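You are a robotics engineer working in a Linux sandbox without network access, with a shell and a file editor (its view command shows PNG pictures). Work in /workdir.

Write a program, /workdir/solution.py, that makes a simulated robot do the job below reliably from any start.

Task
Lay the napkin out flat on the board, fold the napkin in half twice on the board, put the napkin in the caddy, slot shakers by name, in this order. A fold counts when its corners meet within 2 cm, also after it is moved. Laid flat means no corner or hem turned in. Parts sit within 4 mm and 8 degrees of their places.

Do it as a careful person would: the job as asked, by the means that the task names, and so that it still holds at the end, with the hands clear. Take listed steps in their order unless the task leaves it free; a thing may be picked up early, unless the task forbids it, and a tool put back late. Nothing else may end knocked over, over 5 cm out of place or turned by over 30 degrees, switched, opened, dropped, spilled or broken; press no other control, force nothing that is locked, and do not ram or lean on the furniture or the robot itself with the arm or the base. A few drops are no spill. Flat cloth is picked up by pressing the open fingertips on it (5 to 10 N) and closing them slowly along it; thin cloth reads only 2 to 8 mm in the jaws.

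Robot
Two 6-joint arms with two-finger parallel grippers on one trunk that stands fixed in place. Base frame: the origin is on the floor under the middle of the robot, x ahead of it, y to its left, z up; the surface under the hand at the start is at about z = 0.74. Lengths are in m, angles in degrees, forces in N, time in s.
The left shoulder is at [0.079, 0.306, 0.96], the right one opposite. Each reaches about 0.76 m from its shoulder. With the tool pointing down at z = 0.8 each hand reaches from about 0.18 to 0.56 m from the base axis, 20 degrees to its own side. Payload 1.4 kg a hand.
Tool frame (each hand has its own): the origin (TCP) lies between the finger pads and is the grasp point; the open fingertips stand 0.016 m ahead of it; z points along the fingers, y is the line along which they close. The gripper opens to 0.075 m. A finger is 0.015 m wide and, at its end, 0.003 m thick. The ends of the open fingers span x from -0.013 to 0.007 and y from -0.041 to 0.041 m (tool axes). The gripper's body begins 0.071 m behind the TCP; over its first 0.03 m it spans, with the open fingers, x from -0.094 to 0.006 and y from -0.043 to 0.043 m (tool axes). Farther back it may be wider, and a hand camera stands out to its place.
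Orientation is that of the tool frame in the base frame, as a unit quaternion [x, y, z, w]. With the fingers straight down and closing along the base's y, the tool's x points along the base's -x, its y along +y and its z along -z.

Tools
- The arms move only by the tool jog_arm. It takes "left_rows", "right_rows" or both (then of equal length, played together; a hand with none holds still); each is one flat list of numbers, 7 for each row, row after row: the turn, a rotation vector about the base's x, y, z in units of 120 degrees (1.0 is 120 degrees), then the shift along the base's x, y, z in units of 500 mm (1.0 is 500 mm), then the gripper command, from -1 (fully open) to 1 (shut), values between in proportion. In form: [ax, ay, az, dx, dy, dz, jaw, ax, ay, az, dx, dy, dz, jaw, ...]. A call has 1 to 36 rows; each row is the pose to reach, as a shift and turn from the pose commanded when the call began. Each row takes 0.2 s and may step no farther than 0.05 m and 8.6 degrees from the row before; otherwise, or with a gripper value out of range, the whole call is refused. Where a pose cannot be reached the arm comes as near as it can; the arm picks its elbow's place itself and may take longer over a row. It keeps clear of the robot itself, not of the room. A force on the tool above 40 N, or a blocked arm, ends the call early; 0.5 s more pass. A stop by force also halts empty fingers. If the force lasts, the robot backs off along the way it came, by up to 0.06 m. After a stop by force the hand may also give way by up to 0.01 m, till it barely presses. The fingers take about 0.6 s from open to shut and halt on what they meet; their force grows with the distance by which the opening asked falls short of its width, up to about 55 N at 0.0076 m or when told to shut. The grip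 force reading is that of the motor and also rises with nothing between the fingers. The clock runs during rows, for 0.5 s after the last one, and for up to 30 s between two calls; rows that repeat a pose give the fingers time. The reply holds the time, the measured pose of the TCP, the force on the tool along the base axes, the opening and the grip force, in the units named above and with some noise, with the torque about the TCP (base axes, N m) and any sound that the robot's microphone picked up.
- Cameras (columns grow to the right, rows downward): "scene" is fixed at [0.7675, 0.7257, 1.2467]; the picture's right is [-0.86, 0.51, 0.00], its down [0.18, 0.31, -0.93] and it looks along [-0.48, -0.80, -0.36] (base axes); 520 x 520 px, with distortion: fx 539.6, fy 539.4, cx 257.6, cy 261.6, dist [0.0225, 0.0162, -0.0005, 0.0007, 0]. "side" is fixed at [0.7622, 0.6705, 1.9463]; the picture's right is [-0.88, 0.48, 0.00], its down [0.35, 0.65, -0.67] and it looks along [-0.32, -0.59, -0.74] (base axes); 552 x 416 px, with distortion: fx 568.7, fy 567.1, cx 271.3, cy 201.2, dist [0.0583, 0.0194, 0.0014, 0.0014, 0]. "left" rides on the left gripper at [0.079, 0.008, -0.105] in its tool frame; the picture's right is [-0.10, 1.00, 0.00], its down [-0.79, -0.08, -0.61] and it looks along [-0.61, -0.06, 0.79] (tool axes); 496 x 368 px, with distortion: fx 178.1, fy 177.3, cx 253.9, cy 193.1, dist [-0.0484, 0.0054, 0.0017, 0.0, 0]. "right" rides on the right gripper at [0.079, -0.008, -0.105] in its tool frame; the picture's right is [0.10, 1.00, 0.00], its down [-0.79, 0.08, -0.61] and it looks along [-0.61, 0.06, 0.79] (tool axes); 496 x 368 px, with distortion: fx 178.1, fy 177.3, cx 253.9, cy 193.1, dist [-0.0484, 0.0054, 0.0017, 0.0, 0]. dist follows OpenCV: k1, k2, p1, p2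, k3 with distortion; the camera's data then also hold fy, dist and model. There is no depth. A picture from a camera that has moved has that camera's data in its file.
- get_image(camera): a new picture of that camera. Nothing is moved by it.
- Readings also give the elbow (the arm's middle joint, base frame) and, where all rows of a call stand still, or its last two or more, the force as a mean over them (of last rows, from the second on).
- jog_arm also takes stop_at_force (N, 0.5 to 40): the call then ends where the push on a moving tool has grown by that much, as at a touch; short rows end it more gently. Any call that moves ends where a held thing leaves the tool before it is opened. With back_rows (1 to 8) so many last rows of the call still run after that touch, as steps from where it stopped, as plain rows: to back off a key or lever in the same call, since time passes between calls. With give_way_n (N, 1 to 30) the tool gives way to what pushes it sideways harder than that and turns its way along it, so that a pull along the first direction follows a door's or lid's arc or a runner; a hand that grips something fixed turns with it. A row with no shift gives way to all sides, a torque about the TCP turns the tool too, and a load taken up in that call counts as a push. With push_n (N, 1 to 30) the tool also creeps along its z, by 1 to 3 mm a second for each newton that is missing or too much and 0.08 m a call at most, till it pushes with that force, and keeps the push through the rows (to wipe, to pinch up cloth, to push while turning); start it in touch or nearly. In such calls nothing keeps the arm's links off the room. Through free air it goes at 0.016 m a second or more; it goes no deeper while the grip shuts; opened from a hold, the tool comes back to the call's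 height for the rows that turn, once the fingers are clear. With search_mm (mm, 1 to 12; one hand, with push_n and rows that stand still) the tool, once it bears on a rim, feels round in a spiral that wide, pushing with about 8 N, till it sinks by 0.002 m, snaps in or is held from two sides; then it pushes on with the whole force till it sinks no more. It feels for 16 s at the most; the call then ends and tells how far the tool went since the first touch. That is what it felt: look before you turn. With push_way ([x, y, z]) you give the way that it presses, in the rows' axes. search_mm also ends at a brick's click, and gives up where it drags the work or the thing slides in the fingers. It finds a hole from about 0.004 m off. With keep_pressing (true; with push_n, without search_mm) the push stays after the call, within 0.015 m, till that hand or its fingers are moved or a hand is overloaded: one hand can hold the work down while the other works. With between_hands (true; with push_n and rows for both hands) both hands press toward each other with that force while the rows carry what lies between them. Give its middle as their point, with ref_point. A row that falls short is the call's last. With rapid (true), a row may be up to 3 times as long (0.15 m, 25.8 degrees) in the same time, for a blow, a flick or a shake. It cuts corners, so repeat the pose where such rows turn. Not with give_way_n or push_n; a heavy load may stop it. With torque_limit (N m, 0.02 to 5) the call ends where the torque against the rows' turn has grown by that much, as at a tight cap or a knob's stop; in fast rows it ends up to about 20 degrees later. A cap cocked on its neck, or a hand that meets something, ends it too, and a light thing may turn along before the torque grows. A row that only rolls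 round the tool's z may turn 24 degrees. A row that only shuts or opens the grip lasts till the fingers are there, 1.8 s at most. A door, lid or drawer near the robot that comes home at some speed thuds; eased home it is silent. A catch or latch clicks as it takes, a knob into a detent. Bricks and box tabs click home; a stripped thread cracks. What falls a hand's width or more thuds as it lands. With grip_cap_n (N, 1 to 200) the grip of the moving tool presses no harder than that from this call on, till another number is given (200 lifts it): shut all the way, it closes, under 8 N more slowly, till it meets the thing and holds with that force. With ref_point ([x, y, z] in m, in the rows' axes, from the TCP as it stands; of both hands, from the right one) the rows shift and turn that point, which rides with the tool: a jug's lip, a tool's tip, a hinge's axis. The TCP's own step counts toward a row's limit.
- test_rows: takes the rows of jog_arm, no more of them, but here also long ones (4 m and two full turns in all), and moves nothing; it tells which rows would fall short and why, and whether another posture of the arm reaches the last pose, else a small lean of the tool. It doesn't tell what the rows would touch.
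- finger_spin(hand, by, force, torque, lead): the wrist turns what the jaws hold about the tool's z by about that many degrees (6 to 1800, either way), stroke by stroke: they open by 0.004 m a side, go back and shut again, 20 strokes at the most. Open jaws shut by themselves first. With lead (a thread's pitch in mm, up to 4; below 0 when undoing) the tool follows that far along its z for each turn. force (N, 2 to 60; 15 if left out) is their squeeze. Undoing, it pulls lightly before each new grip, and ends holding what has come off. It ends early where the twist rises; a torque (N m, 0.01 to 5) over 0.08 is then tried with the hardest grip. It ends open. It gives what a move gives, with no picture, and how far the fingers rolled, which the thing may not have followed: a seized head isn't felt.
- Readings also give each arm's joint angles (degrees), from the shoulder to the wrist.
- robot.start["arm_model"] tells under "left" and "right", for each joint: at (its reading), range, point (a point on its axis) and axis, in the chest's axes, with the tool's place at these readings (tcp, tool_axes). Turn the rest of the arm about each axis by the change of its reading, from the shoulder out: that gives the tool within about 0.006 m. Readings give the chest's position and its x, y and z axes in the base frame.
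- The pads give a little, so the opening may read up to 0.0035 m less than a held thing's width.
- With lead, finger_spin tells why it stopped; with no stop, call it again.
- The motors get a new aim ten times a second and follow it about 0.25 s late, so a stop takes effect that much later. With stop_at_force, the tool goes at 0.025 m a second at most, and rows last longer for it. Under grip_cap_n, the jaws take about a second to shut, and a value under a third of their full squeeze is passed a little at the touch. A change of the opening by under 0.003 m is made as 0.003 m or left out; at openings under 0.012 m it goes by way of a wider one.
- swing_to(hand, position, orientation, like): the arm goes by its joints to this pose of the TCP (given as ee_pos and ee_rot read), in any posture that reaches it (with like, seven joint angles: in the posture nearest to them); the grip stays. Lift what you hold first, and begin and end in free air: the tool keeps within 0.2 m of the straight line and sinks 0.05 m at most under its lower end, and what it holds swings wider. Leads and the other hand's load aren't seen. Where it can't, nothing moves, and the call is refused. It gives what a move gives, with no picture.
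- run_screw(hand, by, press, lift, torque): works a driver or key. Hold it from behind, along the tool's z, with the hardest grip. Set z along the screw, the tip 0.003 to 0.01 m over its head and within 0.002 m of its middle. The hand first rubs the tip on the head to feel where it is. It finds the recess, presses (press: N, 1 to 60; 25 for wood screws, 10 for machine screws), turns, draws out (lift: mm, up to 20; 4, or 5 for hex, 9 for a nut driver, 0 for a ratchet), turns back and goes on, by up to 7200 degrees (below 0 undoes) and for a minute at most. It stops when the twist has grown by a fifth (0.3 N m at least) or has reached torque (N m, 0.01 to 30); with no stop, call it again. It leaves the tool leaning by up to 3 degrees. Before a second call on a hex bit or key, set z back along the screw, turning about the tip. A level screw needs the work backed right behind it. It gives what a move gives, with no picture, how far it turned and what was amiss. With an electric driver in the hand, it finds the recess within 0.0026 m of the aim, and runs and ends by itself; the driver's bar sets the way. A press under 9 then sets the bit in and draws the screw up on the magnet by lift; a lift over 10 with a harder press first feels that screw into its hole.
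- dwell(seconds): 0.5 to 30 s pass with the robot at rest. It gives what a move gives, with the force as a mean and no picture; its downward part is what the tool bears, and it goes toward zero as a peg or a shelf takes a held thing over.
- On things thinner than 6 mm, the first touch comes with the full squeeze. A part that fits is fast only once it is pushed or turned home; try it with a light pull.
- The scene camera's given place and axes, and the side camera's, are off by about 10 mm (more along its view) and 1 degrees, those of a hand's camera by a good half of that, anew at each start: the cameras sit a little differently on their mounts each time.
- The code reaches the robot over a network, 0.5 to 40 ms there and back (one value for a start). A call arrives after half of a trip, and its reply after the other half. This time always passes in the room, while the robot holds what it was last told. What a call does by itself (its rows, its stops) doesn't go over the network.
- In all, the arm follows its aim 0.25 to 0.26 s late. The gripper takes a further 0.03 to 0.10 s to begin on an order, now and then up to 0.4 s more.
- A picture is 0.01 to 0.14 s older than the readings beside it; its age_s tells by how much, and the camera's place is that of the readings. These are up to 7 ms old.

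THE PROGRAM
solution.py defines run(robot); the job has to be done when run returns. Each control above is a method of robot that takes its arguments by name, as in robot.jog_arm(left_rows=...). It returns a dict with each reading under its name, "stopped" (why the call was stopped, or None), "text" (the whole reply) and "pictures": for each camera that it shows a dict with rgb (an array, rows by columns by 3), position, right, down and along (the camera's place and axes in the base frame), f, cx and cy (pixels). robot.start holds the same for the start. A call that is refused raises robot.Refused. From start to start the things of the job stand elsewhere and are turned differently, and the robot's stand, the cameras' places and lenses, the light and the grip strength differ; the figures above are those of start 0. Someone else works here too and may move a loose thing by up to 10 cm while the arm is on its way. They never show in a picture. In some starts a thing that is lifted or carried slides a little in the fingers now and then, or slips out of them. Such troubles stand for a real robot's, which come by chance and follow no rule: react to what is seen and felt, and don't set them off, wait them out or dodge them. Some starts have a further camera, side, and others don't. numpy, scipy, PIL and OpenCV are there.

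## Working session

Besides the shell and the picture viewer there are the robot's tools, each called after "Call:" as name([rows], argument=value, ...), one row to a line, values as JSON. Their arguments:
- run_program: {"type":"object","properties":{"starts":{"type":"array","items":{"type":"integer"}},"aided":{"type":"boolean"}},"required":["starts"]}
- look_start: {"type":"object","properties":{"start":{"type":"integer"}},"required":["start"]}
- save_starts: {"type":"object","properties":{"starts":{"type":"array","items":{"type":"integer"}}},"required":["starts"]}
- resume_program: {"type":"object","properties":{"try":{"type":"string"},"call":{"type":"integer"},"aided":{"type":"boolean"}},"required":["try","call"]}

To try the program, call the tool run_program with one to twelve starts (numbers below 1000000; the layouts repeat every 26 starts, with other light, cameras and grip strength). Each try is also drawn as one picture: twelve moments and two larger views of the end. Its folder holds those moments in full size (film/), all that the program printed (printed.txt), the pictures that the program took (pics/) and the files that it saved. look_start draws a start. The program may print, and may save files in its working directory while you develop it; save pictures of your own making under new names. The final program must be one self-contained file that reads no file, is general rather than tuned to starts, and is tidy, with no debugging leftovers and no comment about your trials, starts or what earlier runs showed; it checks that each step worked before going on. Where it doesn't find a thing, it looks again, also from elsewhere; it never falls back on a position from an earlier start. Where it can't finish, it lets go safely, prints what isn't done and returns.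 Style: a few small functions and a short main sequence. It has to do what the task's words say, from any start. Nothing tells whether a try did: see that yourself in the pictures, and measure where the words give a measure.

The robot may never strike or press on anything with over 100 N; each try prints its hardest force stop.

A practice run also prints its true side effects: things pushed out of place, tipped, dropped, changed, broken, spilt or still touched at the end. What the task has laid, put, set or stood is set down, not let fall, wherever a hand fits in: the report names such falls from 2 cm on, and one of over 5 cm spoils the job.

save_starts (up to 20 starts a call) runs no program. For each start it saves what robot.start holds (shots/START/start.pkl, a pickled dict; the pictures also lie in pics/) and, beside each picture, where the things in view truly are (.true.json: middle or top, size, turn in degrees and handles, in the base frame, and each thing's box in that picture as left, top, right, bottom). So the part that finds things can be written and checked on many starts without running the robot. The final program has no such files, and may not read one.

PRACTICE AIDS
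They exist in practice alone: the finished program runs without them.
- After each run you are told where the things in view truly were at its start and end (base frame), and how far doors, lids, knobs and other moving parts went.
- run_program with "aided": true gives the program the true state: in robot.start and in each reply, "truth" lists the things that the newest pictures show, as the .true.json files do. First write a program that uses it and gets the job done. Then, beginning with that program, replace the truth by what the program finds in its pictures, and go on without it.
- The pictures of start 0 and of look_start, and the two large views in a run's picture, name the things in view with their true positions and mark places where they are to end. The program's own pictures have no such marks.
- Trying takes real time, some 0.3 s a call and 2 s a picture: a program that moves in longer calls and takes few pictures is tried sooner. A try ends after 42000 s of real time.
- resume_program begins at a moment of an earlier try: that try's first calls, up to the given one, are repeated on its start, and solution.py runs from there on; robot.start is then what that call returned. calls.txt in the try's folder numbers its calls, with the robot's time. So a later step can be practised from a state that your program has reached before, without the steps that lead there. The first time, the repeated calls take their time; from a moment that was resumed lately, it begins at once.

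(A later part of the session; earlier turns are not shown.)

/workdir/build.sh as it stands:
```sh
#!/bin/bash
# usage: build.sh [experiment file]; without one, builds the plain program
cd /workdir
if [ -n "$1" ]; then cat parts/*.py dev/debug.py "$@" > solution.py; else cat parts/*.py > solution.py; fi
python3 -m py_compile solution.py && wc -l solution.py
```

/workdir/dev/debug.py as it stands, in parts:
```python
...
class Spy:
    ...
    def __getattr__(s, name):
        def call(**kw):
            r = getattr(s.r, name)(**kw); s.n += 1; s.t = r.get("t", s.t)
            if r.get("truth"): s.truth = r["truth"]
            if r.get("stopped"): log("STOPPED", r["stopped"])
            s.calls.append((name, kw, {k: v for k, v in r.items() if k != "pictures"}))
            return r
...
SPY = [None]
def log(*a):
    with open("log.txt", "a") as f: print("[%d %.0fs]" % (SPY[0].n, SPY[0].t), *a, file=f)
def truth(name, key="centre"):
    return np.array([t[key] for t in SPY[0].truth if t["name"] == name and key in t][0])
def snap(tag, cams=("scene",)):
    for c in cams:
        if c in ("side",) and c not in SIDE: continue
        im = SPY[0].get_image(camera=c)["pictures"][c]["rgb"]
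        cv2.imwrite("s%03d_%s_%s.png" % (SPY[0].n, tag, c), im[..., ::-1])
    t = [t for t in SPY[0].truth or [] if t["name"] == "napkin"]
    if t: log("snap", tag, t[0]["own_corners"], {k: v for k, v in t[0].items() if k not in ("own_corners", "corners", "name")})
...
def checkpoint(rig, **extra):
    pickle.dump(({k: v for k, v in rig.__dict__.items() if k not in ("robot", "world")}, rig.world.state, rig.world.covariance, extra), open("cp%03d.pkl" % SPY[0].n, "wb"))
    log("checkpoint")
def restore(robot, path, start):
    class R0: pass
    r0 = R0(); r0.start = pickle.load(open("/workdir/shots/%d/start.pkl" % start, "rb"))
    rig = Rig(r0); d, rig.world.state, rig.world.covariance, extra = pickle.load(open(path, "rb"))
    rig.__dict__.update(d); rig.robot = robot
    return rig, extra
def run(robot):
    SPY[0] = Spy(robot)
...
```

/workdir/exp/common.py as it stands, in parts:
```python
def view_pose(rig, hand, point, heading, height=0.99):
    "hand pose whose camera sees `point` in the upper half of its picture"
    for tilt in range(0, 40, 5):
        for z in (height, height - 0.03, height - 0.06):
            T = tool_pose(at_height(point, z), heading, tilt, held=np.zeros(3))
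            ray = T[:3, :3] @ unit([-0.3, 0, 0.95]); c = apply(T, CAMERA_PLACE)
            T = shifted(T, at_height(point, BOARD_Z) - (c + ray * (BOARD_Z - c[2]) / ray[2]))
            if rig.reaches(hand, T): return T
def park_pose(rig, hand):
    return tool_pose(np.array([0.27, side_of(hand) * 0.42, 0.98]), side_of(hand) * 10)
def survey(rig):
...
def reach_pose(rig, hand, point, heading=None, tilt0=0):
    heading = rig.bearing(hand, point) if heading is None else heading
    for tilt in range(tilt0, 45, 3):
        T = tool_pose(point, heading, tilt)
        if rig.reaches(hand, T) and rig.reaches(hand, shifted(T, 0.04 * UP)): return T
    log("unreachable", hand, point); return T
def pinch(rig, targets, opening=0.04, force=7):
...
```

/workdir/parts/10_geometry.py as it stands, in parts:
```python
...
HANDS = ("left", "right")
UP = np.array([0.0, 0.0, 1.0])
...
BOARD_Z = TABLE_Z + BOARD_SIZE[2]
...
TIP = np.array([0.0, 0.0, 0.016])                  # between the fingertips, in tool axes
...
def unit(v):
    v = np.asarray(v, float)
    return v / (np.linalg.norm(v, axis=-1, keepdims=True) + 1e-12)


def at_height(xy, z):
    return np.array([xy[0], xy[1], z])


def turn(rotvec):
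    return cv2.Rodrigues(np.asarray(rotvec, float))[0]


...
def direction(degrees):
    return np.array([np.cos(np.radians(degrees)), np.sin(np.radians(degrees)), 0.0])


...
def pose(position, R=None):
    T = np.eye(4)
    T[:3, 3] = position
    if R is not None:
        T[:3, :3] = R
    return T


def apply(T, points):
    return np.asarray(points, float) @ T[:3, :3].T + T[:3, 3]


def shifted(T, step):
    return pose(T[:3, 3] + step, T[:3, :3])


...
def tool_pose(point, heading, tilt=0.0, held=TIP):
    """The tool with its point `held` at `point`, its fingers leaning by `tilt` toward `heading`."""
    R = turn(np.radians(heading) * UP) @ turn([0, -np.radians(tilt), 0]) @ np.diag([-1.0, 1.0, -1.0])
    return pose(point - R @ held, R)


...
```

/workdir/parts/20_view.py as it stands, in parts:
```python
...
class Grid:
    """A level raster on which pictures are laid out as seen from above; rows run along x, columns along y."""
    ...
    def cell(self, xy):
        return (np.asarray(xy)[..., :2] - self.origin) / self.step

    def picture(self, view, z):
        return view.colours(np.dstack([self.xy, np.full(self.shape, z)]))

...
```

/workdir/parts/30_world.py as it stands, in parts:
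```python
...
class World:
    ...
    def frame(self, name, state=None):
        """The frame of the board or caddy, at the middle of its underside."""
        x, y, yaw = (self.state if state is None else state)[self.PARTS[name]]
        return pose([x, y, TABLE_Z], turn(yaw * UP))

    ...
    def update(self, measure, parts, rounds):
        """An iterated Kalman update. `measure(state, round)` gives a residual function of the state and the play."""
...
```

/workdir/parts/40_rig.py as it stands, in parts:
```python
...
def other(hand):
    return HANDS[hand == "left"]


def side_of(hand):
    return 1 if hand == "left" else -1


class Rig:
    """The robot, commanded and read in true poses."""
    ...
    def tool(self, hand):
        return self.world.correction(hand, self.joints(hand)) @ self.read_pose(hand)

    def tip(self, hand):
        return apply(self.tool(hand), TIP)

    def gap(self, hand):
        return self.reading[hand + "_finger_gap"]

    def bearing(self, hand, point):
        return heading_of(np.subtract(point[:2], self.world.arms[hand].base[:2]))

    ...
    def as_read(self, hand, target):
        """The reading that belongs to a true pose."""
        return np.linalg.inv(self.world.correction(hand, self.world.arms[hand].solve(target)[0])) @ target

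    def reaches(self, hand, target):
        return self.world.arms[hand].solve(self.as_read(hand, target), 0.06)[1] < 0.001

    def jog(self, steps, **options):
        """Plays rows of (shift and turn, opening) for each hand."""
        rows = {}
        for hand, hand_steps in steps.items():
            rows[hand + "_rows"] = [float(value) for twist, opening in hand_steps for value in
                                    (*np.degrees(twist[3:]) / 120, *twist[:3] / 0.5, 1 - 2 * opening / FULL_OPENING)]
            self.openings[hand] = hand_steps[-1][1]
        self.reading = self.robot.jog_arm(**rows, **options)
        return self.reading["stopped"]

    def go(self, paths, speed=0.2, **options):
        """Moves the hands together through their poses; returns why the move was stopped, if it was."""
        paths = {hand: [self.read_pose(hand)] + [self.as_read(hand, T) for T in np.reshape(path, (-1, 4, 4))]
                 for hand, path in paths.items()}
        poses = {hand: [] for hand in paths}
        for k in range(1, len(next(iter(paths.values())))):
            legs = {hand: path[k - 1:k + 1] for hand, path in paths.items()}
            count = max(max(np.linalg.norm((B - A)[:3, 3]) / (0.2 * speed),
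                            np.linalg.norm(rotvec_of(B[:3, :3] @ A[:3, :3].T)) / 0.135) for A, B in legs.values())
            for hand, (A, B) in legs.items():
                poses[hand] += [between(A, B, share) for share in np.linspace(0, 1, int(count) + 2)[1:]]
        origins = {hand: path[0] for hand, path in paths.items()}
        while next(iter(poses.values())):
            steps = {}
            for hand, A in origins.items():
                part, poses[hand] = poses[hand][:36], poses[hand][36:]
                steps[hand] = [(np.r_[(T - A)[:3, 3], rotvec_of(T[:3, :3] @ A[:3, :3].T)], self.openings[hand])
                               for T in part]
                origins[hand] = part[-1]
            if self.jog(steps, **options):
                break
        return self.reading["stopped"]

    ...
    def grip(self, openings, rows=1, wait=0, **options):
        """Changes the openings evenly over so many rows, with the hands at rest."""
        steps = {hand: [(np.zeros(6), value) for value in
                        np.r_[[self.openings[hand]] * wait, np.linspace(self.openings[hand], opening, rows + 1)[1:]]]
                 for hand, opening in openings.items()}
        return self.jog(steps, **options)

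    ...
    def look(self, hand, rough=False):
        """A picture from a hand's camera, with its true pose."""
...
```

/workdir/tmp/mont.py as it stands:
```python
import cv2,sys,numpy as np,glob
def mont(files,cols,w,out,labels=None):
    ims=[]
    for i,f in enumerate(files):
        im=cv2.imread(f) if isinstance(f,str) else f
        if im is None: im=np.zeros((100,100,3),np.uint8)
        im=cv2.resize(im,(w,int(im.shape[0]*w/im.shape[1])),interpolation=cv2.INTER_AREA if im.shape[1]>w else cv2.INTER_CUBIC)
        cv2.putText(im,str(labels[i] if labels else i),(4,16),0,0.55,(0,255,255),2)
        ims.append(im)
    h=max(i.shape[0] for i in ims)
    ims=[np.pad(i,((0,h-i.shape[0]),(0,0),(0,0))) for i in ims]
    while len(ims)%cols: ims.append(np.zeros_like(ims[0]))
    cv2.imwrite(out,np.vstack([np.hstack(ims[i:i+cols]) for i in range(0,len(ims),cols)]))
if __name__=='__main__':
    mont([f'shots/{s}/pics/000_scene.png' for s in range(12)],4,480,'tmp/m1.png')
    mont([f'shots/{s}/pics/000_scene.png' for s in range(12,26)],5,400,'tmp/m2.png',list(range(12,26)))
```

```bash
cd /workdir; cat > show.py <<'E'
import sys,glob,os; sys.path.insert(0,'/workdir/tmp')
from mont import mont
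d=sys.argv[1]; pat=sys.argv[2] if len(sys.argv)>2 else 's*'; cols=int(sys.argv[3]) if len(sys.argv)>3 else 4; w=int(sys.argv[4]) if len(sys.argv)>4 else 400
fs=sorted(f for p in pat.split(',') for f in glob.glob(f'/workdir/runs/{d}/{p}.png'))
mont(fs,cols,w,'/workdir/tmp/m.png',[(f.split('/')[3][-7:]+' ' if '*' in d else '')+os.path.basename(f)[:-4] for f in fs])
E
cat runs/006_start7/log.txt | cut -c1-260; python3 show.py 006_start7 's0*' 5 360
```

```text
[2 2s] left {'board': np.int64(94), 'caddy': np.int64(56)}
[4 4s] fingers True
[4 4s] left {'board': np.int64(65), 'caddy': np.int64(7)}
[6 8s] left {'board': np.int64(80), 'caddy': np.int64(59)}
[8 10s] left {'board': np.int64(88), 'caddy': np.int64(61)}
[11 14s] right {'board': np.int64(92), 'caddy': np.int64(10)}
[13 16s] fingers True
[13 16s] right {'board': np.int64(72), 'caddy': np.int64(37)}
[15 17s] right {'board': np.int64(85), 'caddy': np.int64(22)}
[17 19s] right {'board': np.int64(65), 'caddy': np.int64(0)}
[18 20s] state [ 0.408 -0.005  0.013  0.393 -0.373  0.013] [ 0.409 -0.005  0.762]
[18 20s] checkpoint
[22 26s] touch right [ 0.53  -0.036  0.769] [ 0.53  -0.037  0.762] [-0.2, 0.2, 5.2]
[23 30s] shut right [ 0.538 -0.03   0.768] 0.0 45.2 [-4.7, -1.2, 8.8]
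[24 32s] touch left [0.511 0.132 0.765] [0.512 0.132 0.762] [3.7, -2.1, 3.9]
[25 36s] shut left [0.51  0.128 0.763] 0.0017 59.3 [-3.5, 1.1, 8.1]
[28 36s] snap pinched [[0.554, -0.032, 0.763], [0.517, 0.124, 0.767], [0.293, 0.042, 0.763], [0.306, -0.088, 0.763]] {'centre': [0.414, 0.031, 0.774], 'top_z': 0.809, 'lies_open': 0.46}
[32 37s] snap lift [[0.559, -0.054, 0.763], [0.509, 0.132, 0.791], [0.293, 0.042, 0.763], [0.306, -0.088, 0.763]] {'centre': [0.414, 0.032, 0.775], 'top_z': 0.81, 'lies_open': 0.49}
[32 37s] [0.0017, 0.0]
[32 37s] checkpoint
[33 41s] [array([0.438, 0.098, 1.062]), array([ 0.442, -0.103,  1.071])] [0.0017, 0.0] [[0.1, 0.3, -2.3], [-6.9, -1.9, -6.9]]
[35 41s] snap hang [[0.423, 0.144, 0.794], [0.442, 0.095, 1.064], [0.42, 0.16, 0.79], [0.334, -0.062, 0.763]] {'centre': [0.413, 0.073, 0.865], 'top_z': 1.077, 'lies_open': 0.27}
[36 42s] [array([0.437, 0.114, 1.073]), array([ 0.439, -0.125,  1.071])] [0.0017, 0.0] [[3.3, -2.2, 2.7], [-0.4, -0.2, -0.2]]
[38 42s] snap hang [[0.501, 0.171, 0.807], [0.44, 0.109, 1.075], [0.404, 0.184, 0.801], [0.348, -0.047, 0.763]] {'centre': [0.419, 0.088, 0.874], 'top_z': 1.088, 'lies_open': 0.27}
[39 42s] [array([0.44 , 0.13 , 1.069]), array([ 0.439, -0.141,  1.071])] [0.0017, 0.0] [[5.6, -2.9, 5.0], [5.0, 1.8, 3.5]]
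[41 42s] snap hang [[0.462, 0.187, 0.801], [0.443, 0.126, 1.071], [0.39, 0.211, 0.8], [0.356, -0.039, 0.763]] {'centre': [0.42, 0.102, 0.871], 'top_z': 1.084, 'lies_open': 0.26}
[43 42s] snap hang [[0.472, 0.19, 0.801], [0.443, 0.126, 1.071], [0.39, 0.211, 0.8], [0.357, -0.038, 0.763]] {'centre': [0.42, 0.102, 0.871], 'top_z': 1.084, 'lies_open': 0.26}
[46 44s] snap laid [[0.598, 0.16, 0.802], [0.52, 0.124, 1.07], [0.51, 0.191, 0.795], [0.383, -0.001, 0.763]] {'centre': [0.493, 0.106, 0.87], 'top_z': 1.083, 'lies_open': 0.25}
[50 46s] snap free [[0.544, 0.17, 0.763], [0.545, 0.199, 0.744], [0.463, 0.208, 0.741], [0.383, -0.001, 0.763]] {'centre': [0.497, 0.11, 0.778], 'top_z': 0.827, 'lies_open': 0.32}
```

View /workdir/tmp/m.png

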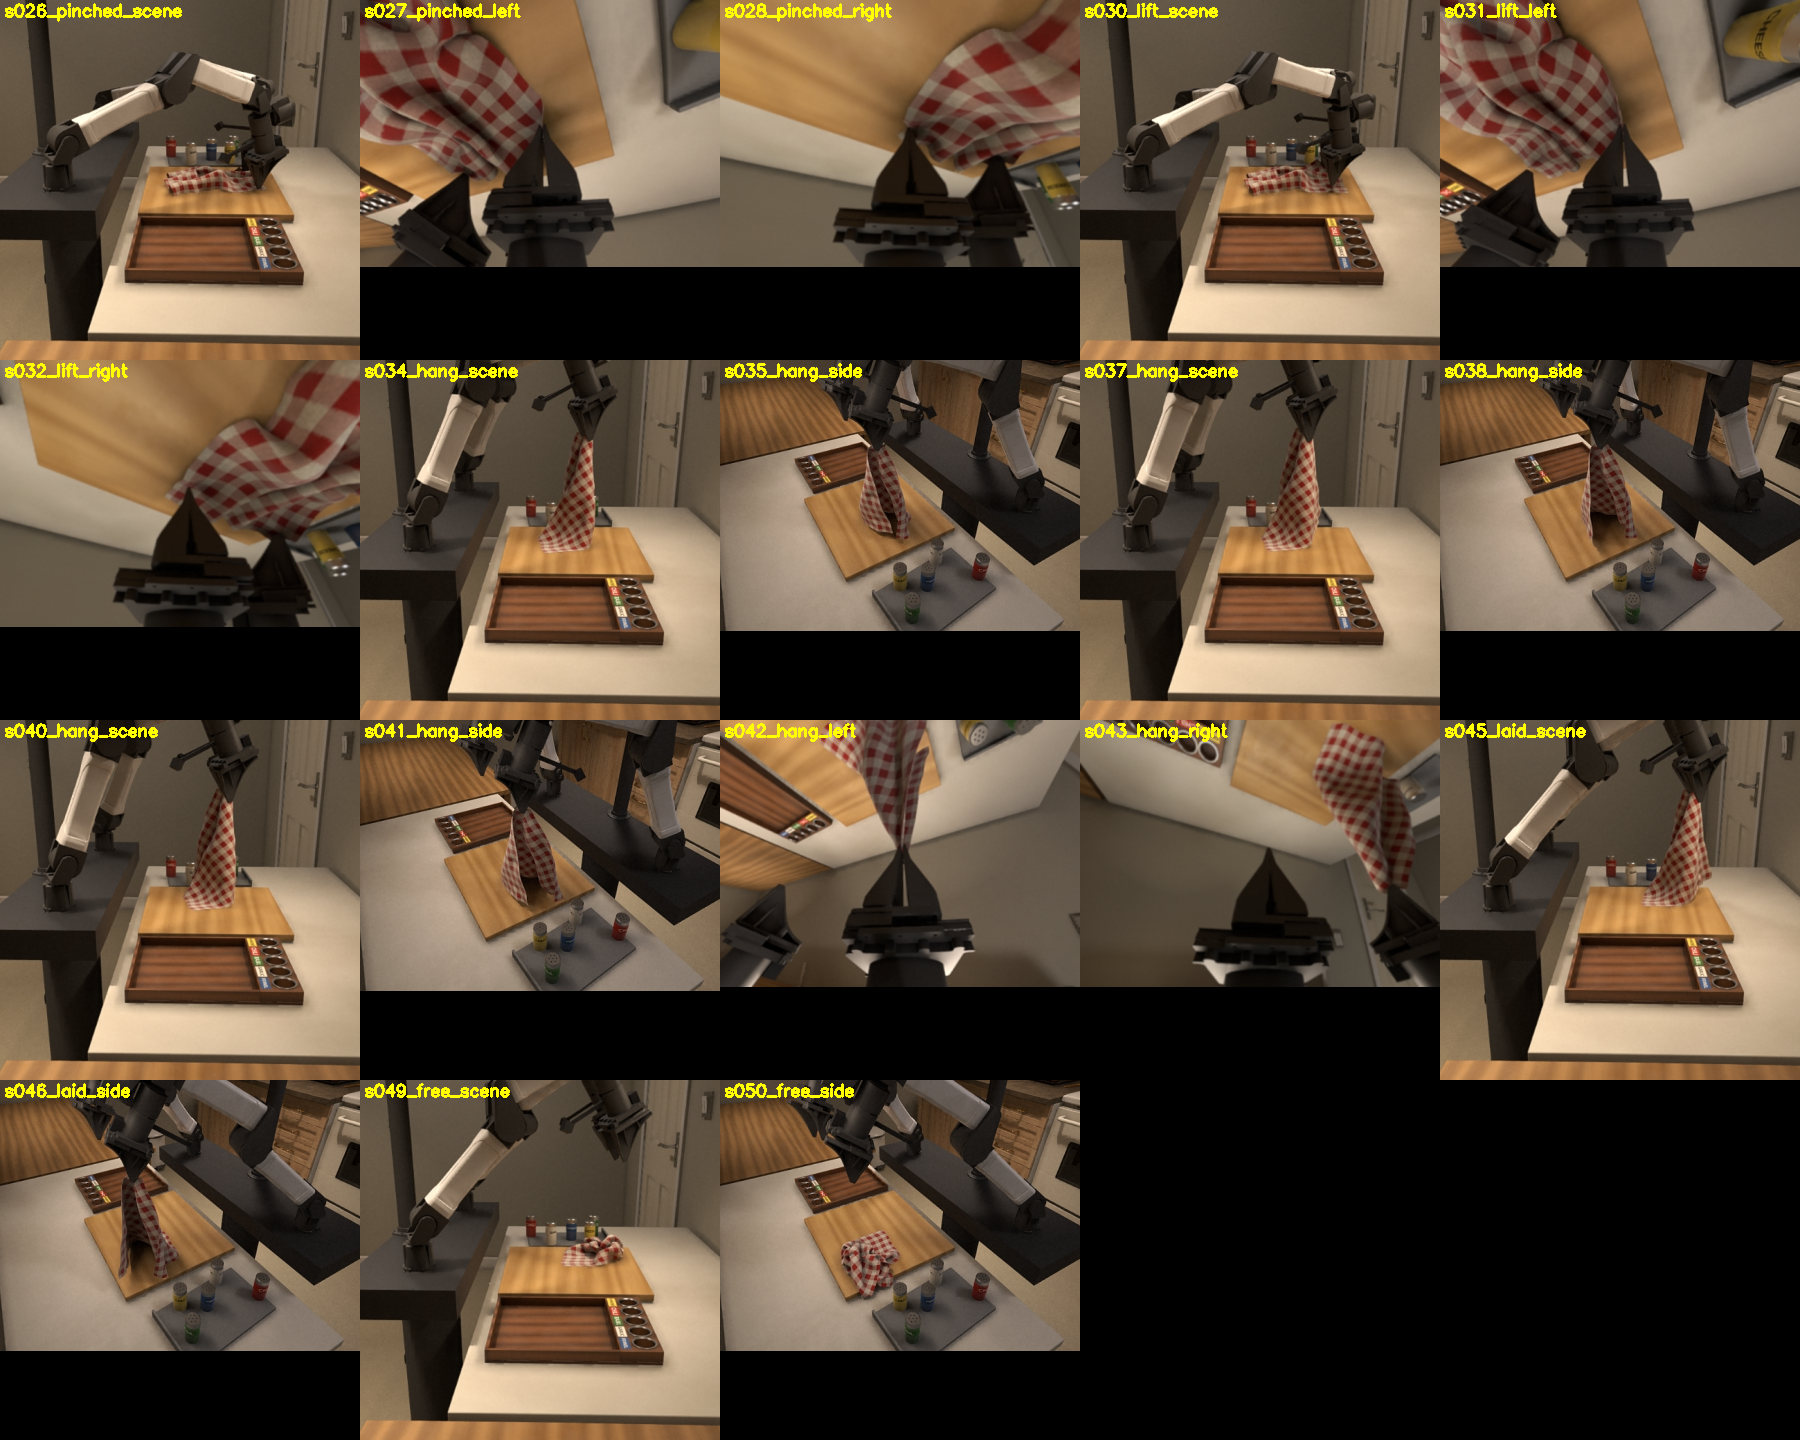

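```bash
cd /workdir; python3 -c "
import pickle
C=pickle.load(open('runs/006_start7/calls.pkl','rb'))
for i in (21,22,43):
    n,kw,r=C[i]; print(n,{k:(len(v)//7 if 'rows' in k else v) for k,v in kw.items()}); print([l for l in r['text'].split('\n') if not l.startswith(('left_','right_','chest'))], [k for k in r if not k.startswith(('left_','right_','chest'))])
"
```

```text
jog_arm {'right_rows': 6, 'push_n': 7, 'push_way': [0, 0, -1]}
['t: 26.5', "right joints allow a turn about the tool's z of: [120.0, -120.0]"] ['stopped', 'text', 't', "right joints allow a turn about the tool's z of", 'truth']
jog_arm {'right_rows': 11, 'push_n': 7, 'push_way': [0, 0, -1]}
['t: 30.0', "right joints allow a turn about the tool's z of: [120.0, -120.0]"] ['stopped', 'text', 't', "right joints allow a turn about the tool's z of", 'truth']
jog_arm {'left_rows': 28, 'right_rows': 28}
['t: 43.9', 'left hand out of reach, approached as far as the arm can: row 5 (row 5: joint 4 at its end (1 is at the shoulder); short by 0.019 m and 1.0 degrees)', 'right hand out of reach, approached as far as the arm can: row 5 (row 5: joint 4 at its end (1 is at the shoulder); short by 0.019 m and 1.0 degrees)', "left joints allow a turn about the tool's z of: [120.0, -110.0]", "right joints allow a turn about the tool's z of: [120.0, -120.0]"] ['stopped', 'text', 't', 'left hand out of reach, approached as far as the arm can', 'right hand out of reach, approached as far as the arm can', "left joints allow a turn about the tool's z of", "right joints allow a turn about the tool's z of", 'truth']
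```

```bash
cd /workdir; cat >> exp/common.py <<'E'
def carry_pose(rig, hand, point, heading=None, tilt0=0):
    heading = rig.bearing(hand, point) if heading is None else heading
    for tilt in range(tilt0, 80, 4):
        T = tool_pose(np.asarray(point, float), heading, tilt)
        if rig.reaches(hand, T): return T
    log("unreachable carry", hand, point); return T
def carry(rig, paths, headings, speed=0.1, tilt0=0):
    rig.go({h: [carry_pose(rig, h, p, headings[h], tilt0) for p in np.reshape(path, (-1, 3))] for h, path in paths.items()}, speed)
    for k in rig.reading:
        if "reach" in k: log(k, rig.reading[k])
E
cat > exp/e1.py <<'E'
def experiment(robot):
    rig = Rig(robot); survey(rig); checkpoint(rig)
    C = truth("napkin", "own_corners"); M = truth("napkin")
    P = {"right": C[0], "left": C[1]}
    T = {h: reach_pose(rig, h, at_height(p + 0.032 * unit(M - p), BOARD_Z)) for h, p in P.items()}
    pinch(rig, T, 0.05); snap("pinched", ("left", "right"))
    rig.go({h: shifted(T[h], 0.06 * UP) for h in HANDS}, 0.1); snap("lift", ("left", "right"))
    log([rig.gap(h) for h in HANDS])
    checkpoint(rig)
    B = truth("board", "top"); H = {h: -side_of(h) * 20 for h in HANDS}
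    for w in (0.2, 0.22, 0.24):
        carry(rig, {h: [B[0] - 0.05, B[1] + side_of(h) * w / 2, 1.07] for h in HANDS}, H)
        log([rig.tip(h) for h in HANDS], [rig.gap(h) for h in HANDS], [rig.reading[h + "_contact_force"] for h in HANDS])
        snap("hang", ("side",))
    snap("hang", ("left", "right", "scene"))
    carry(rig, {h: [[B[0] + x, B[1] + side_of(h) * 0.12, z] for x, z in ((-0.17, 1.07), (-0.17, 1.045), (-0.02, 0.9))] for h in HANDS}, H)
    snap("half", ("scene", "side"))
    carry(rig, {h: [[B[0] + x, B[1] + side_of(h) * 0.12, z] for x, z in ((0.1, 0.78), (0.125, 0.768))] for h in HANDS}, H)
    snap("laid", ("scene", "side"))
    rig.grip({h: 0.05 for h in HANDS}, 4)
    rig.go({h: [shifted(rig.tool(h), 0.06 * UP), park_pose(rig, h)] for h in HANDS}); snap("free", ("scene", "side"))
    checkpoint(rig)
E
./build.sh exp/common.py exp/e1.py
```

```text
641 solution.py
```

Call:
run_program(starts=[7], aided=true)

```text
start 7: the program ran to its end; ended at 61 s after 51 calls; force stops 0; side effects: napkin is still touched; picture: runs/007_start7/film.png
truly, at the start (base frame, m): napkin middle [0.411, 0.031, 0.775], its own corners [[0.547, -0.047, 0.777], [0.526, 0.146, 0.763], [0.293, 0.042, 0.763], [0.308, -0.086, 0.763]], 43% lying open; board top [0.409, -0.005, 0.762], turned -90.0 degrees; caddy top [0.353, -0.37, 0.746], turned -90.0 degrees; cheese shaker middle [0.482, 0.283, 0.788], turned 172.0 degrees; chili shaker middle [0.281, 0.364, 0.788], turned -1.0 degrees; basil shaker middle [0.501, 0.37, 0.788], turned 93.0 degrees; garlic shaker middle [0.351, 0.264, 0.788], turned 51.0 degrees; fennel shaker middle [0.422, 0.32, 0.788], turned 15.0 degrees; board middle [0.409, -0.005, 0.751], turned -90.0 degrees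; shaker stand middle [0.411, 0.341, 0.753], turned -86.0 degrees; caddy middle [0.389, -0.37, 0.755], turned -90.0 degrees
truly, at the end (base frame, m): napkin middle [0.408, -0.003, 0.765], its own corners [[0.542, -0.136, 0.772], [0.551, 0.125, 0.763], [0.294, 0.14, 0.763], [0.265, -0.162, 0.763]], 90% lying open; board top [0.409, -0.005, 0.762], turned -90.0 degrees; caddy top [0.353, -0.37, 0.746], turned -90.0 degrees; cheese shaker middle [0.482, 0.283, 0.788], turned 172.0 degrees; chili shaker middle [0.281, 0.364, 0.788], turned -1.0 degrees; basil shaker middle [0.501, 0.37, 0.788], turned 93.0 degrees; garlic shaker middle [0.351, 0.264, 0.788], turned 51.0 degrees; fennel shaker middle [0.422, 0.32, 0.788], turned 15.0 degrees; board middle [0.409, -0.005, 0.751], turned -90.0 degrees; shaker stand middle [0.411, 0.341, 0.753], turned -86.0 degrees; caddy middle [0.389, -0.37, 0.755], turned -90.0 degrees
```

```bash
cd /workdir; d=$(ls runs | tail -1); tail -n +12 runs/$d/log.txt | cut -c1-260; python3 show.py $d 's0*' 4 450
```

```text
[18 22s] checkpoint
[24 30s] touch right [ 0.526 -0.023  0.77 ] [ 0.519 -0.031  0.762] [7.8, 4.0, 3.5]
[25 33s] shut right [ 0.527 -0.02   0.767] 0.0019 58.8 [-2.2, -0.5, 7.6]
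[26 35s] touch left [0.508 0.125 0.767] [0.503 0.123 0.762] [3.5, -0.7, 2.3]
[27 39s] shut left [0.508 0.122 0.765] 0.0019 58.5 [-0.9, 0.9, 7.9]
[29 39s] snap pinched [[0.529, -0.022, 0.771], [0.517, 0.119, 0.762], [0.293, 0.042, 0.763], [0.307, -0.087, 0.763]] {'centre': [0.414, 0.031, 0.775], 'top_z': 0.811, 'lies_open': 0.45}
[32 40s] snap lift [[0.512, -0.042, 0.793], [0.514, 0.124, 0.787], [0.293, 0.042, 0.763], [0.307, -0.087, 0.763]] {'centre': [0.413, 0.03, 0.777], 'top_z': 0.812, 'lies_open': 0.45}
[32 40s] [0.0019, 0.0019]
[32 40s] checkpoint
[33 44s] [array([0.36 , 0.094, 1.066]), array([ 0.362, -0.105,  1.067])] [0.0019, 0.0019] [[-0.8, 1.4, -2.7], [-1.1, -1.3, -3.9]]
[34 44s] snap hang [[0.363, -0.106, 1.069], [0.371, 0.092, 1.06], [0.368, 0.098, 0.799], [0.37, -0.146, 0.81]] {'centre': [0.347, -0.006, 0.936], 'top_z': 1.085, 'lies_open': 0.2}
[35 46s] [array([0.358, 0.104, 1.073]), array([ 0.358, -0.114,  1.072])] [0.0019, 0.0019] [[3.3, -2.2, 2.2], [-1.8, -0.2, -2.0]]
[36 46s] snap hang [[0.357, -0.113, 1.075], [0.368, 0.101, 1.067], [0.354, 0.12, 0.803], [0.349, -0.152, 0.814]] {'centre': [0.341, -0.004, 0.944], 'top_z': 1.093, 'lies_open': 0.18}
[37 46s] [array([0.36 , 0.116, 1.071]), array([ 0.36 , -0.125,  1.07 ])] [0.0019, 0.0019] [[-2.4, 0.9, -3.1], [4.2, 3.6, 3.2]]
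[38 46s] snap hang [[0.36, -0.125, 1.073], [0.37, 0.113, 1.065], [0.352, 0.126, 0.8], [0.358, -0.154, 0.811]] {'centre': [0.343, -0.005, 0.946], 'top_z': 1.091, 'lies_open': 0.15}
[41 46s] snap hang [[0.36, -0.125, 1.073], [0.37, 0.113, 1.065], [0.353, 0.123, 0.8], [0.356, -0.154, 0.811]] {'centre': [0.343, -0.004, 0.946], 'top_z': 1.091, 'lies_open': 0.16}
[44 51s] snap half [[0.39, -0.126, 0.905], [0.399, 0.114, 0.894], [0.245, 0.107, 0.763], [0.246, -0.16, 0.763]] {'centre': [0.322, -0.003, 0.814], 'top_z': 0.917, 'lies_open': 0.58}
[47 54s] snap laid [[0.537, -0.124, 0.773], [0.543, 0.112, 0.762], [0.294, 0.138, 0.762], [0.265, -0.162, 0.763]] {'centre': [0.408, -0.003, 0.765], 'top_z': 0.783, 'lies_open': 0.9}
[51 61s] snap free [[0.542, -0.136, 0.772], [0.551, 0.125, 0.763], [0.294, 0.14, 0.763], [0.265, -0.162, 0.763]] {'centre': [0.408, -0.003, 0.765], 'top_z': 0.785, 'lies_open': 0.9}
[51 61s] checkpoint
```

View /workdir/tmp/m.png

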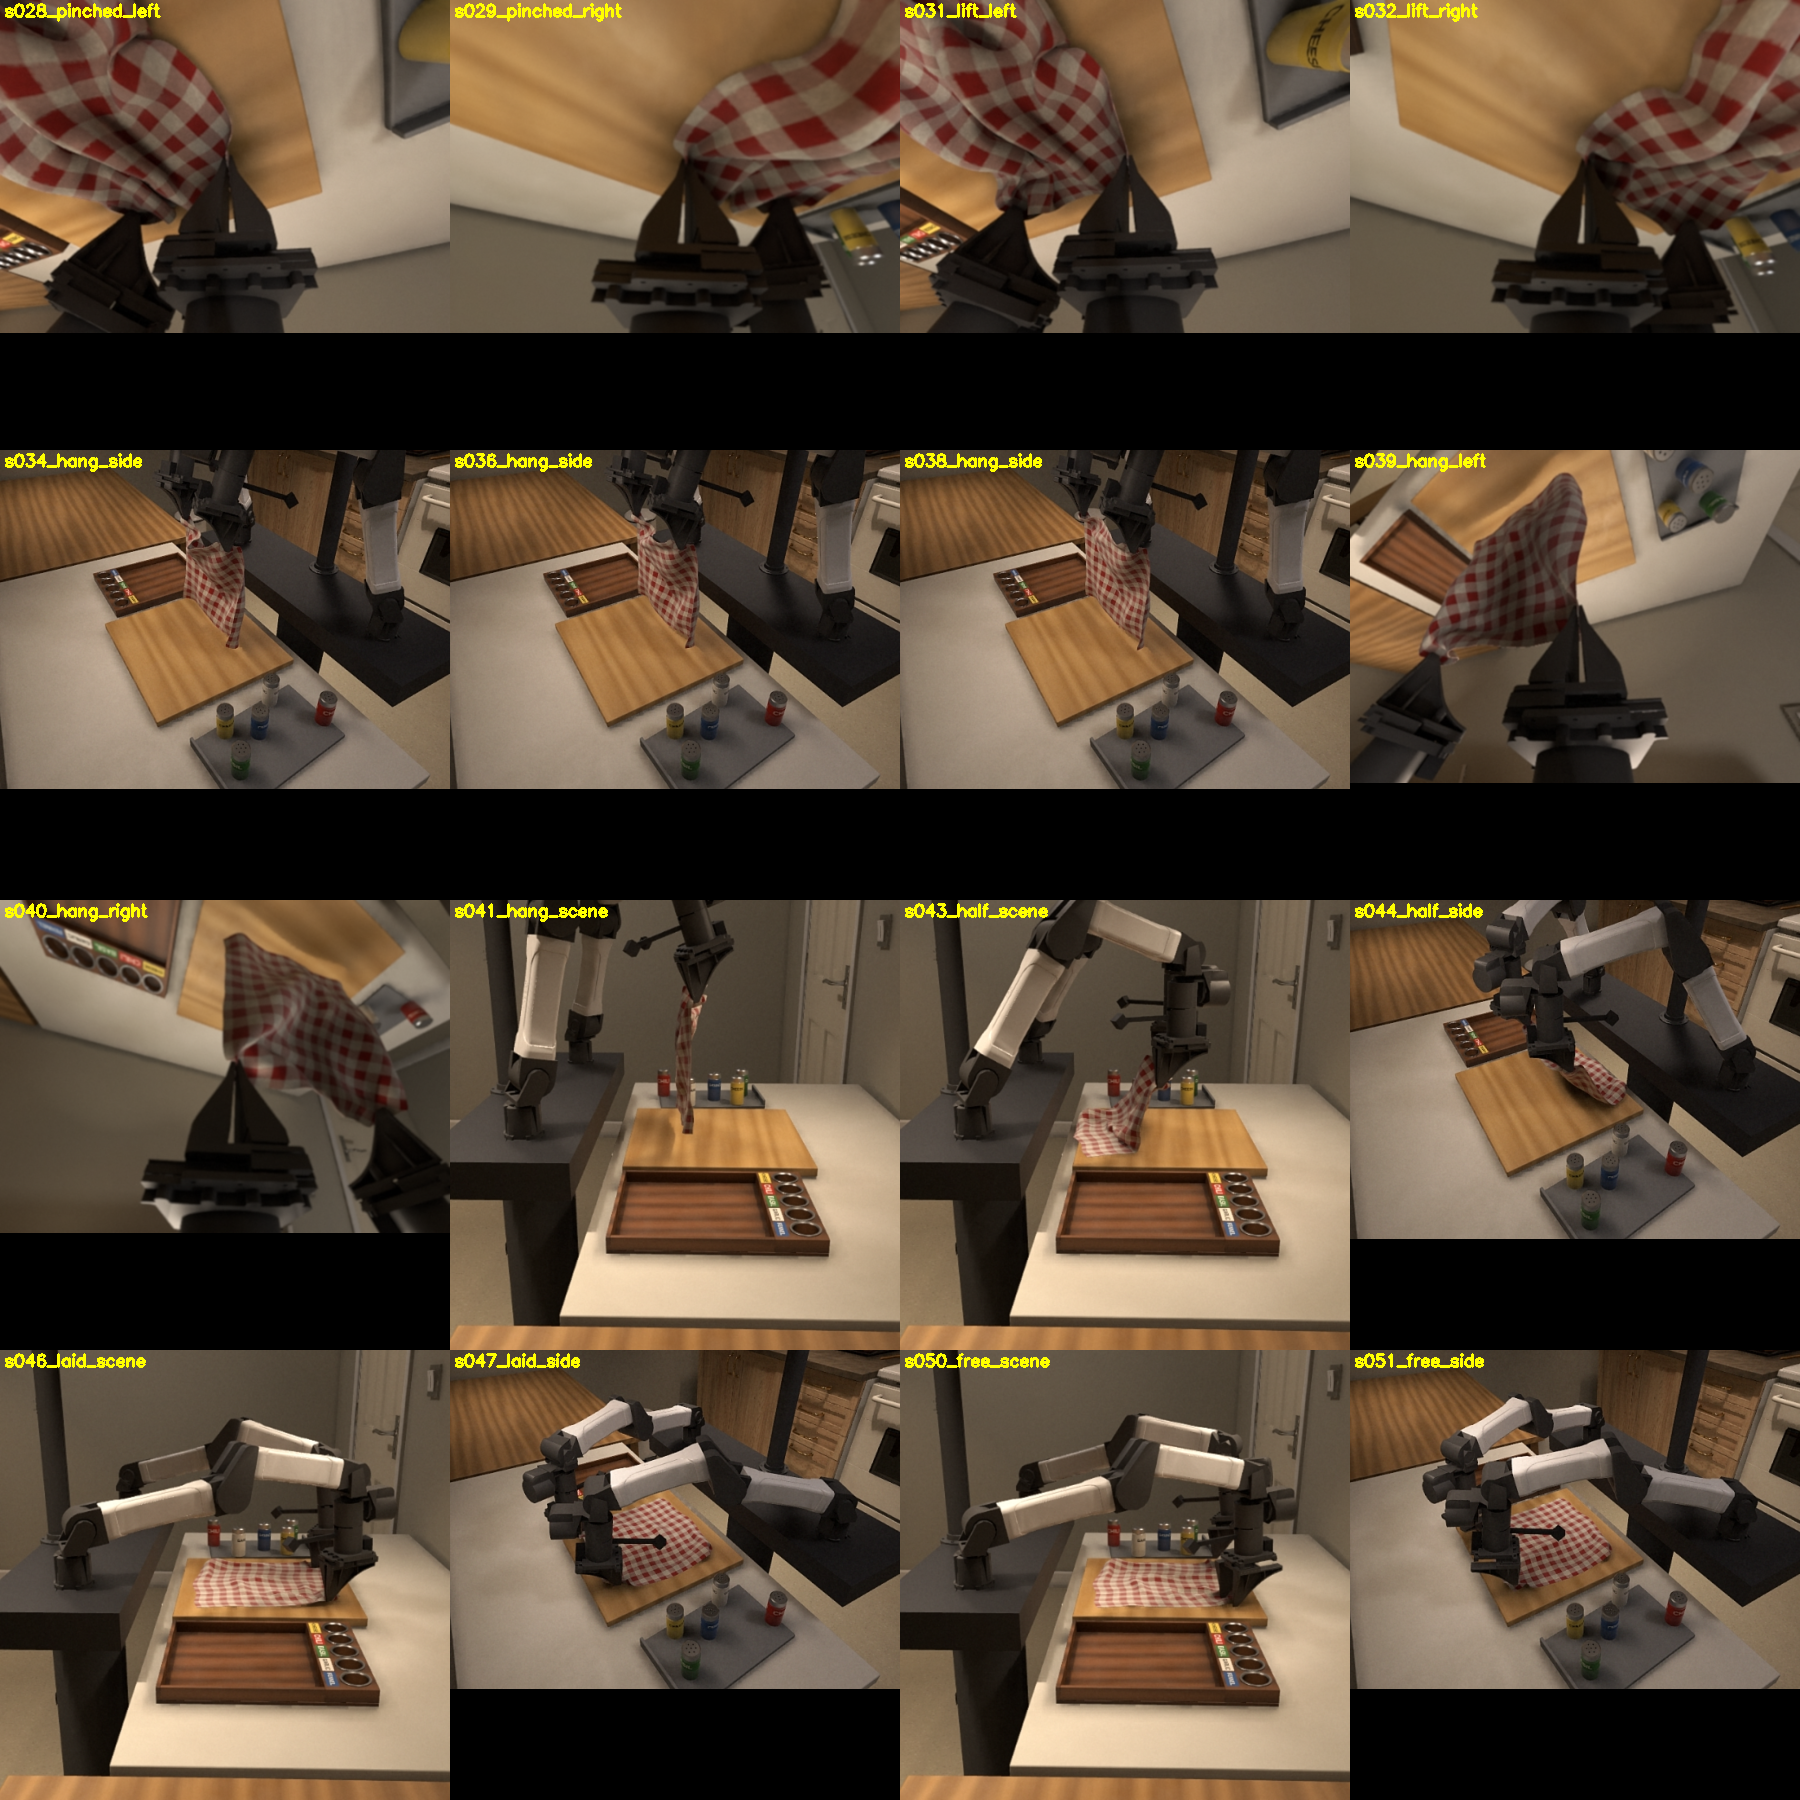

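```bash
cd /workdir; python3 - <<'E'
p='parts/40_rig.py'; s=open(p).read()
s=s.replace('''    def jog(self, steps''','''    def eased(self, hand, target):
        """The pose, leaned outward about the fingertips by as little as brings it within reach."""
        tip = apply(target, TIP)
        axis = np.cross(direction(self.bearing(hand, tip)), UP)
        for lean in np.radians(np.arange(0, 72, 3)):
            R = turn(axis * lean) @ target[:3, :3]
            if self.reaches(hand, pose(tip - R @ TIP, R)):
                return pose(tip - R @ TIP, R)
        return target

    def jog(self, steps''')
s=s.replace('''[self.as_read(hand, T) for T in np.reshape(path, (-1, 4, 4))]
                 for hand, path in paths.items()}''','''[self.as_read(hand, self.eased(hand, T))
                                                 for T in np.reshape(path, (-1, 4, 4))] for hand, path in paths.items()}''')
open(p,'w').write(s)
p='dev/debug.py'; s=open(p).read()
s=s.replace("rig.__dict__.update(d); rig.robot = robot\n","rig.__dict__.update(d); rig.robot = robot\n    if 'left_ee_pos' in robot.start: rig.reading = robot.start\n")
s=s.replace('''            s.calls.append''','''            for k in r:
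                if "reach" in k or "short" in k: log(k, r[k])
            s.calls.append''')
open(p,'w').write(s)
p='exp/common.py'; s=open(p).read()
s=s.replace('''    for k in rig.reading:
        if "reach" in k: log(k, rig.reading[k])
''','')
s+='''
def overview(rig, tag, hand="right"):
    B = rig.world.frame("board")[:3, 3]
    rig.go({hand: view_pose(rig, hand, B, rig.bearing(hand, B)), other(hand): park_pose(rig, other(hand))})
    v = rig.look(hand); g = Grid(B, (0.44, 0.44), 0.001); rgb, seen = g.picture(v, BOARD_Z + 0.001)
    im = np.clip(rgb * seen[..., None], 0, 255).astype(np.uint8)[..., ::-1].copy()
    if SPY[0].truth:
        for c in truth("napkin", "own_corners"): cv2.circle(im, tuple(int(k) for k in g.cell(c)[::-1]), 4, (0, 255, 0), 1)
    cv2.imwrite("s%03d_%s.png" % (SPY[0].n, tag), im[::-1, ::-1]); snap(tag, ())
    return v
'''
open(p,'w').write(s)
E
cat > exp/e2.py <<'E'
def experiment(robot):
    rig, _ = restore(robot, "/workdir/runs/007_start7/cp051.pkl", 7)
    rig.go({h: shifted(rig.tool(h), 0.08 * UP) for h in HANDS}, 0.1)
    overview(rig, "free"); overview(rig, "freeL", "left"); checkpoint(rig)
    # pinch trials on the near corners
    for k, hand, heading, inset, opening in ((3, "right", 0, (0.012, 0.02), 0.03), (2, "left", 0, (0.012, -0.01), 0.03), (3, "right", 45, (0.012, 0.012), 0.02), (2, "left", 45, (0.008, -0.008), 0.03)):
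        C = truth("napkin", "own_corners")
        T = reach_pose(rig, hand, at_height(C[k][:2] + inset, BOARD_Z), heading)
        rig.go({other(hand): park_pose(rig, other(hand)), hand: shifted(T, 0.1 * UP)})
        pinch(rig, {hand: T}, opening); snap("pinch", (hand,))
        rig.go({hand: shifted(T, [0.01, -0.01 * side_of(hand), 0.04])}, 0.1); snap("lift", (hand,)); log(rig.tip(hand), rig.gap(hand))
        rig.go({hand: shifted(T, [-0.005, 0.005 * side_of(hand), 0.004])}, 0.1)
        rig.grip({hand: opening}, 4); snap("open", ())
        rig.go({hand: shifted(T, 0.05 * UP)}, 0.1); snap("up", (hand,))
    overview(rig, "end")
E
./build.sh exp/common.py exp/e2.py
```

```text
655 solution.py
```

Call:
resume_program(try="runs/007_start7", call=48, aided=true)

```text
start 7: the program ran to its end; ended at 142 s after 56 calls; force stops 0; side effects: none; picture: runs/008_start7/film.png
truly, at the start (base frame, m): napkin middle [0.411, 0.031, 0.775], its own corners [[0.547, -0.047, 0.777], [0.526, 0.146, 0.763], [0.293, 0.042, 0.763], [0.308, -0.086, 0.763]], 43% lying open; board top [0.409, -0.005, 0.762], turned -90.0 degrees; caddy top [0.353, -0.37, 0.746], turned -90.0 degrees; cheese shaker middle [0.482, 0.283, 0.788], turned 172.0 degrees; chili shaker middle [0.281, 0.364, 0.788], turned -1.0 degrees; basil shaker middle [0.501, 0.37, 0.788], turned 93.0 degrees; garlic shaker middle [0.351, 0.264, 0.788], turned 51.0 degrees; fennel shaker middle [0.422, 0.32, 0.788], turned 15.0 degrees; board middle [0.409, -0.005, 0.751], turned -90.0 degrees; shaker stand middle [0.411, 0.341, 0.753], turned -86.0 degrees; caddy middle [0.389, -0.37, 0.755], turned -90.0 degrees
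truly, at the end (base frame, m): napkin middle [0.391, 0.004, 0.764], its own corners [[0.528, -0.148, 0.773], [0.539, 0.141, 0.763], [0.241, 0.159, 0.765], [0.242, -0.154, 0.764]], 95% lying open; board top [0.409, -0.005, 0.762], turned -90.0 degrees; caddy top [0.353, -0.37, 0.746], turned -90.0 degrees; cheese shaker middle [0.482, 0.283, 0.788], turned 172.0 degrees; chili shaker middle [0.281, 0.364, 0.788], turned -1.0 degrees; basil shaker middle [0.501, 0.37, 0.788], turned 93.0 degrees; garlic shaker middle [0.351, 0.264, 0.788], turned 51.0 degrees; fennel shaker middle [0.422, 0.32, 0.788], turned 15.0 degrees; board middle [0.409, -0.005, 0.751], turned -90.0 degrees; shaker stand middle [0.411, 0.341, 0.753], turned -86.0 degrees; caddy middle [0.389, -0.37, 0.755], turned -90.0 degrees
```

```bash
cd /workdir; d=$(ls runs | tail -1); cat runs/$d/log.txt | cut -c1-260; python3 show.py $d 's0*' 5 380
```

```text
[3 65s] snap free [[0.542, -0.143, 0.771], [0.552, 0.125, 0.763], [0.294, 0.14, 0.763], [0.265, -0.162, 0.763]] {'centre': [0.408, -0.004, 0.765], 'top_z': 0.782, 'lies_open': 0.91}
[5 68s] snap freeL [[0.542, -0.143, 0.771], [0.552, 0.125, 0.763], [0.294, 0.14, 0.763], [0.265, -0.162, 0.763]] {'centre': [0.408, -0.004, 0.765], 'top_z': 0.782, 'lies_open': 0.91}
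[5 68s] checkpoint
[9 75s] touch right [ 0.277 -0.141  0.766] [ 0.277 -0.142  0.762] [0.5, 0.3, 6.1]
[10 78s] shut right [ 0.275 -0.14   0.765] 0.0017 59.1 [1.2, -0.2, 10.0]
[11 78s] snap pinch [[0.54, -0.159, 0.773], [0.549, 0.131, 0.763], [0.275, 0.133, 0.763], [0.268, -0.154, 0.763]] {'centre': [0.402, -0.012, 0.764], 'top_z': 0.78, 'lies_open': 0.93}
[13 79s] snap lift [[0.54, -0.159, 0.773], [0.549, 0.131, 0.763], [0.275, 0.133, 0.763], [0.281, -0.15, 0.78]] {'centre': [0.403, -0.012, 0.765], 'top_z': 0.794, 'lies_open': 0.92}
[13 79s] [ 0.285 -0.135  0.787] 0.0017
[15 82s] snap open [[0.538, -0.16, 0.773], [0.549, 0.131, 0.763], [0.275, 0.133, 0.763], [0.263, -0.164, 0.763]] {'centre': [0.401, -0.012, 0.764], 'top_z': 0.78, 'lies_open': 0.95}
[17 83s] snap up [[0.538, -0.16, 0.773], [0.549, 0.131, 0.763], [0.275, 0.133, 0.763], [0.263, -0.164, 0.763]] {'centre': [0.401, -0.012, 0.764], 'top_z': 0.78, 'lies_open': 0.95}
[21 90s] touch left [0.287 0.123 0.765] [0.287 0.123 0.762] [-0.1, 1.0, 6.6]
[22 93s] shut left [0.287 0.123 0.765] 0.0019 58.8 [-0.3, 1.2, 8.4]
[23 93s] snap pinch [[0.533, -0.153, 0.774], [0.54, 0.139, 0.763], [0.264, 0.129, 0.791], [0.254, -0.148, 0.763]] {'centre': [0.397, -0.002, 0.765], 'top_z': 0.799, 'lies_open': 0.89}
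[25 94s] snap lift [[0.533, -0.153, 0.774], [0.54, 0.139, 0.763], [0.271, 0.121, 0.811], [0.254, -0.148, 0.763]] {'centre': [0.397, -0.002, 0.766], 'top_z': 0.818, 'lies_open': 0.88}
[25 94s] [0.294 0.117 0.786] 0.0019
[27 97s] snap open [[0.532, -0.151, 0.774], [0.539, 0.141, 0.763], [0.244, 0.133, 0.77], [0.254, -0.148, 0.763]] {'centre': [0.395, -0.001, 0.764], 'top_z': 0.783, 'lies_open': 0.92}
[29 98s] snap up [[0.532, -0.151, 0.774], [0.539, 0.141, 0.763], [0.247, 0.143, 0.767], [0.254, -0.148, 0.763]] {'centre': [0.395, 0.0, 0.764], 'top_z': 0.779, 'lies_open': 0.93}
[33 104s] touch right [ 0.266 -0.136  0.766] [ 0.266 -0.136  0.762] [-0.7, -0.2, 6.6]
[34 113s] shut right [ 0.267 -0.136  0.766] 0.0017 0.1 [0.1, 1.3, 10.2]
[35 113s] snap pinch [[0.532, -0.152, 0.774], [0.539, 0.141, 0.763], [0.244, 0.147, 0.765], [0.254, -0.154, 0.772]] {'centre': [0.393, 0.0, 0.764], 'top_z': 0.779, 'lies_open': 0.94}
[37 115s] snap lift [[0.532, -0.152, 0.774], [0.539, 0.141, 0.763], [0.244, 0.147, 0.765], [0.248, -0.157, 0.763]] {'centre': [0.393, -0.001, 0.764], 'top_z': 0.779, 'lies_open': 0.95}
[37 115s] [ 0.274 -0.129  0.788] 0.0
[39 118s] snap open [[0.532, -0.152, 0.774], [0.539, 0.141, 0.763], [0.244, 0.147, 0.765], [0.248, -0.159, 0.769]] {'centre': [0.393, -0.001, 0.764], 'top_z': 0.779, 'lies_open': 0.95}
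[41 120s] snap up [[0.532, -0.152, 0.774], [0.539, 0.141, 0.763], [0.244, 0.147, 0.765], [0.247, -0.159, 0.764]] {'centre': [0.393, -0.001, 0.764], 'top_z': 0.779, 'lies_open': 0.95}
[46 126s] touch left [0.253 0.139 0.765] [0.252 0.139 0.762] [-1.8, 1.8, 7.4]
[47 134s] shut left [0.254 0.136 0.765] 0.0006 29.9 [0.6, 1.2, 10.0]
[48 134s] snap pinch [[0.53, -0.149, 0.773], [0.539, 0.141, 0.763], [0.256, 0.136, 0.762], [0.245, -0.158, 0.764]] {'centre': [0.391, 0.001, 0.764], 'top_z': 0.779, 'lies_open': 0.94}
[50 135s] snap lift [[0.53, -0.149, 0.774], [0.539, 0.141, 0.763], [0.262, 0.146, 0.792], [0.243, -0.156, 0.764]] {'centre': [0.392, 0.002, 0.764], 'top_z': 0.795, 'lies_open': 0.93}
[50 135s] [0.259 0.135 0.79 ] 0.0006
[52 138s] snap open [[0.528, -0.148, 0.773], [0.539, 0.141, 0.763], [0.24, 0.159, 0.763], [0.242, -0.154, 0.764]] {'centre': [0.391, 0.004, 0.764], 'top_z': 0.779, 'lies_open': 0.95}
[54 139s] snap up [[0.528, -0.148, 0.773], [0.539, 0.141, 0.763], [0.241, 0.159, 0.765], [0.242, -0.154, 0.764]] {'centre': [0.391, 0.004, 0.764], 'top_z': 0.779, 'lies_open': 0.95}
[56 142s] snap end [[0.528, -0.148, 0.773], [0.539, 0.141, 0.763], [0.241, 0.159, 0.765], [0.242, -0.154, 0.764]] {'centre': [0.391, 0.004, 0.764], 'top_z': 0.779, 'lies_open': 0.95}
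```

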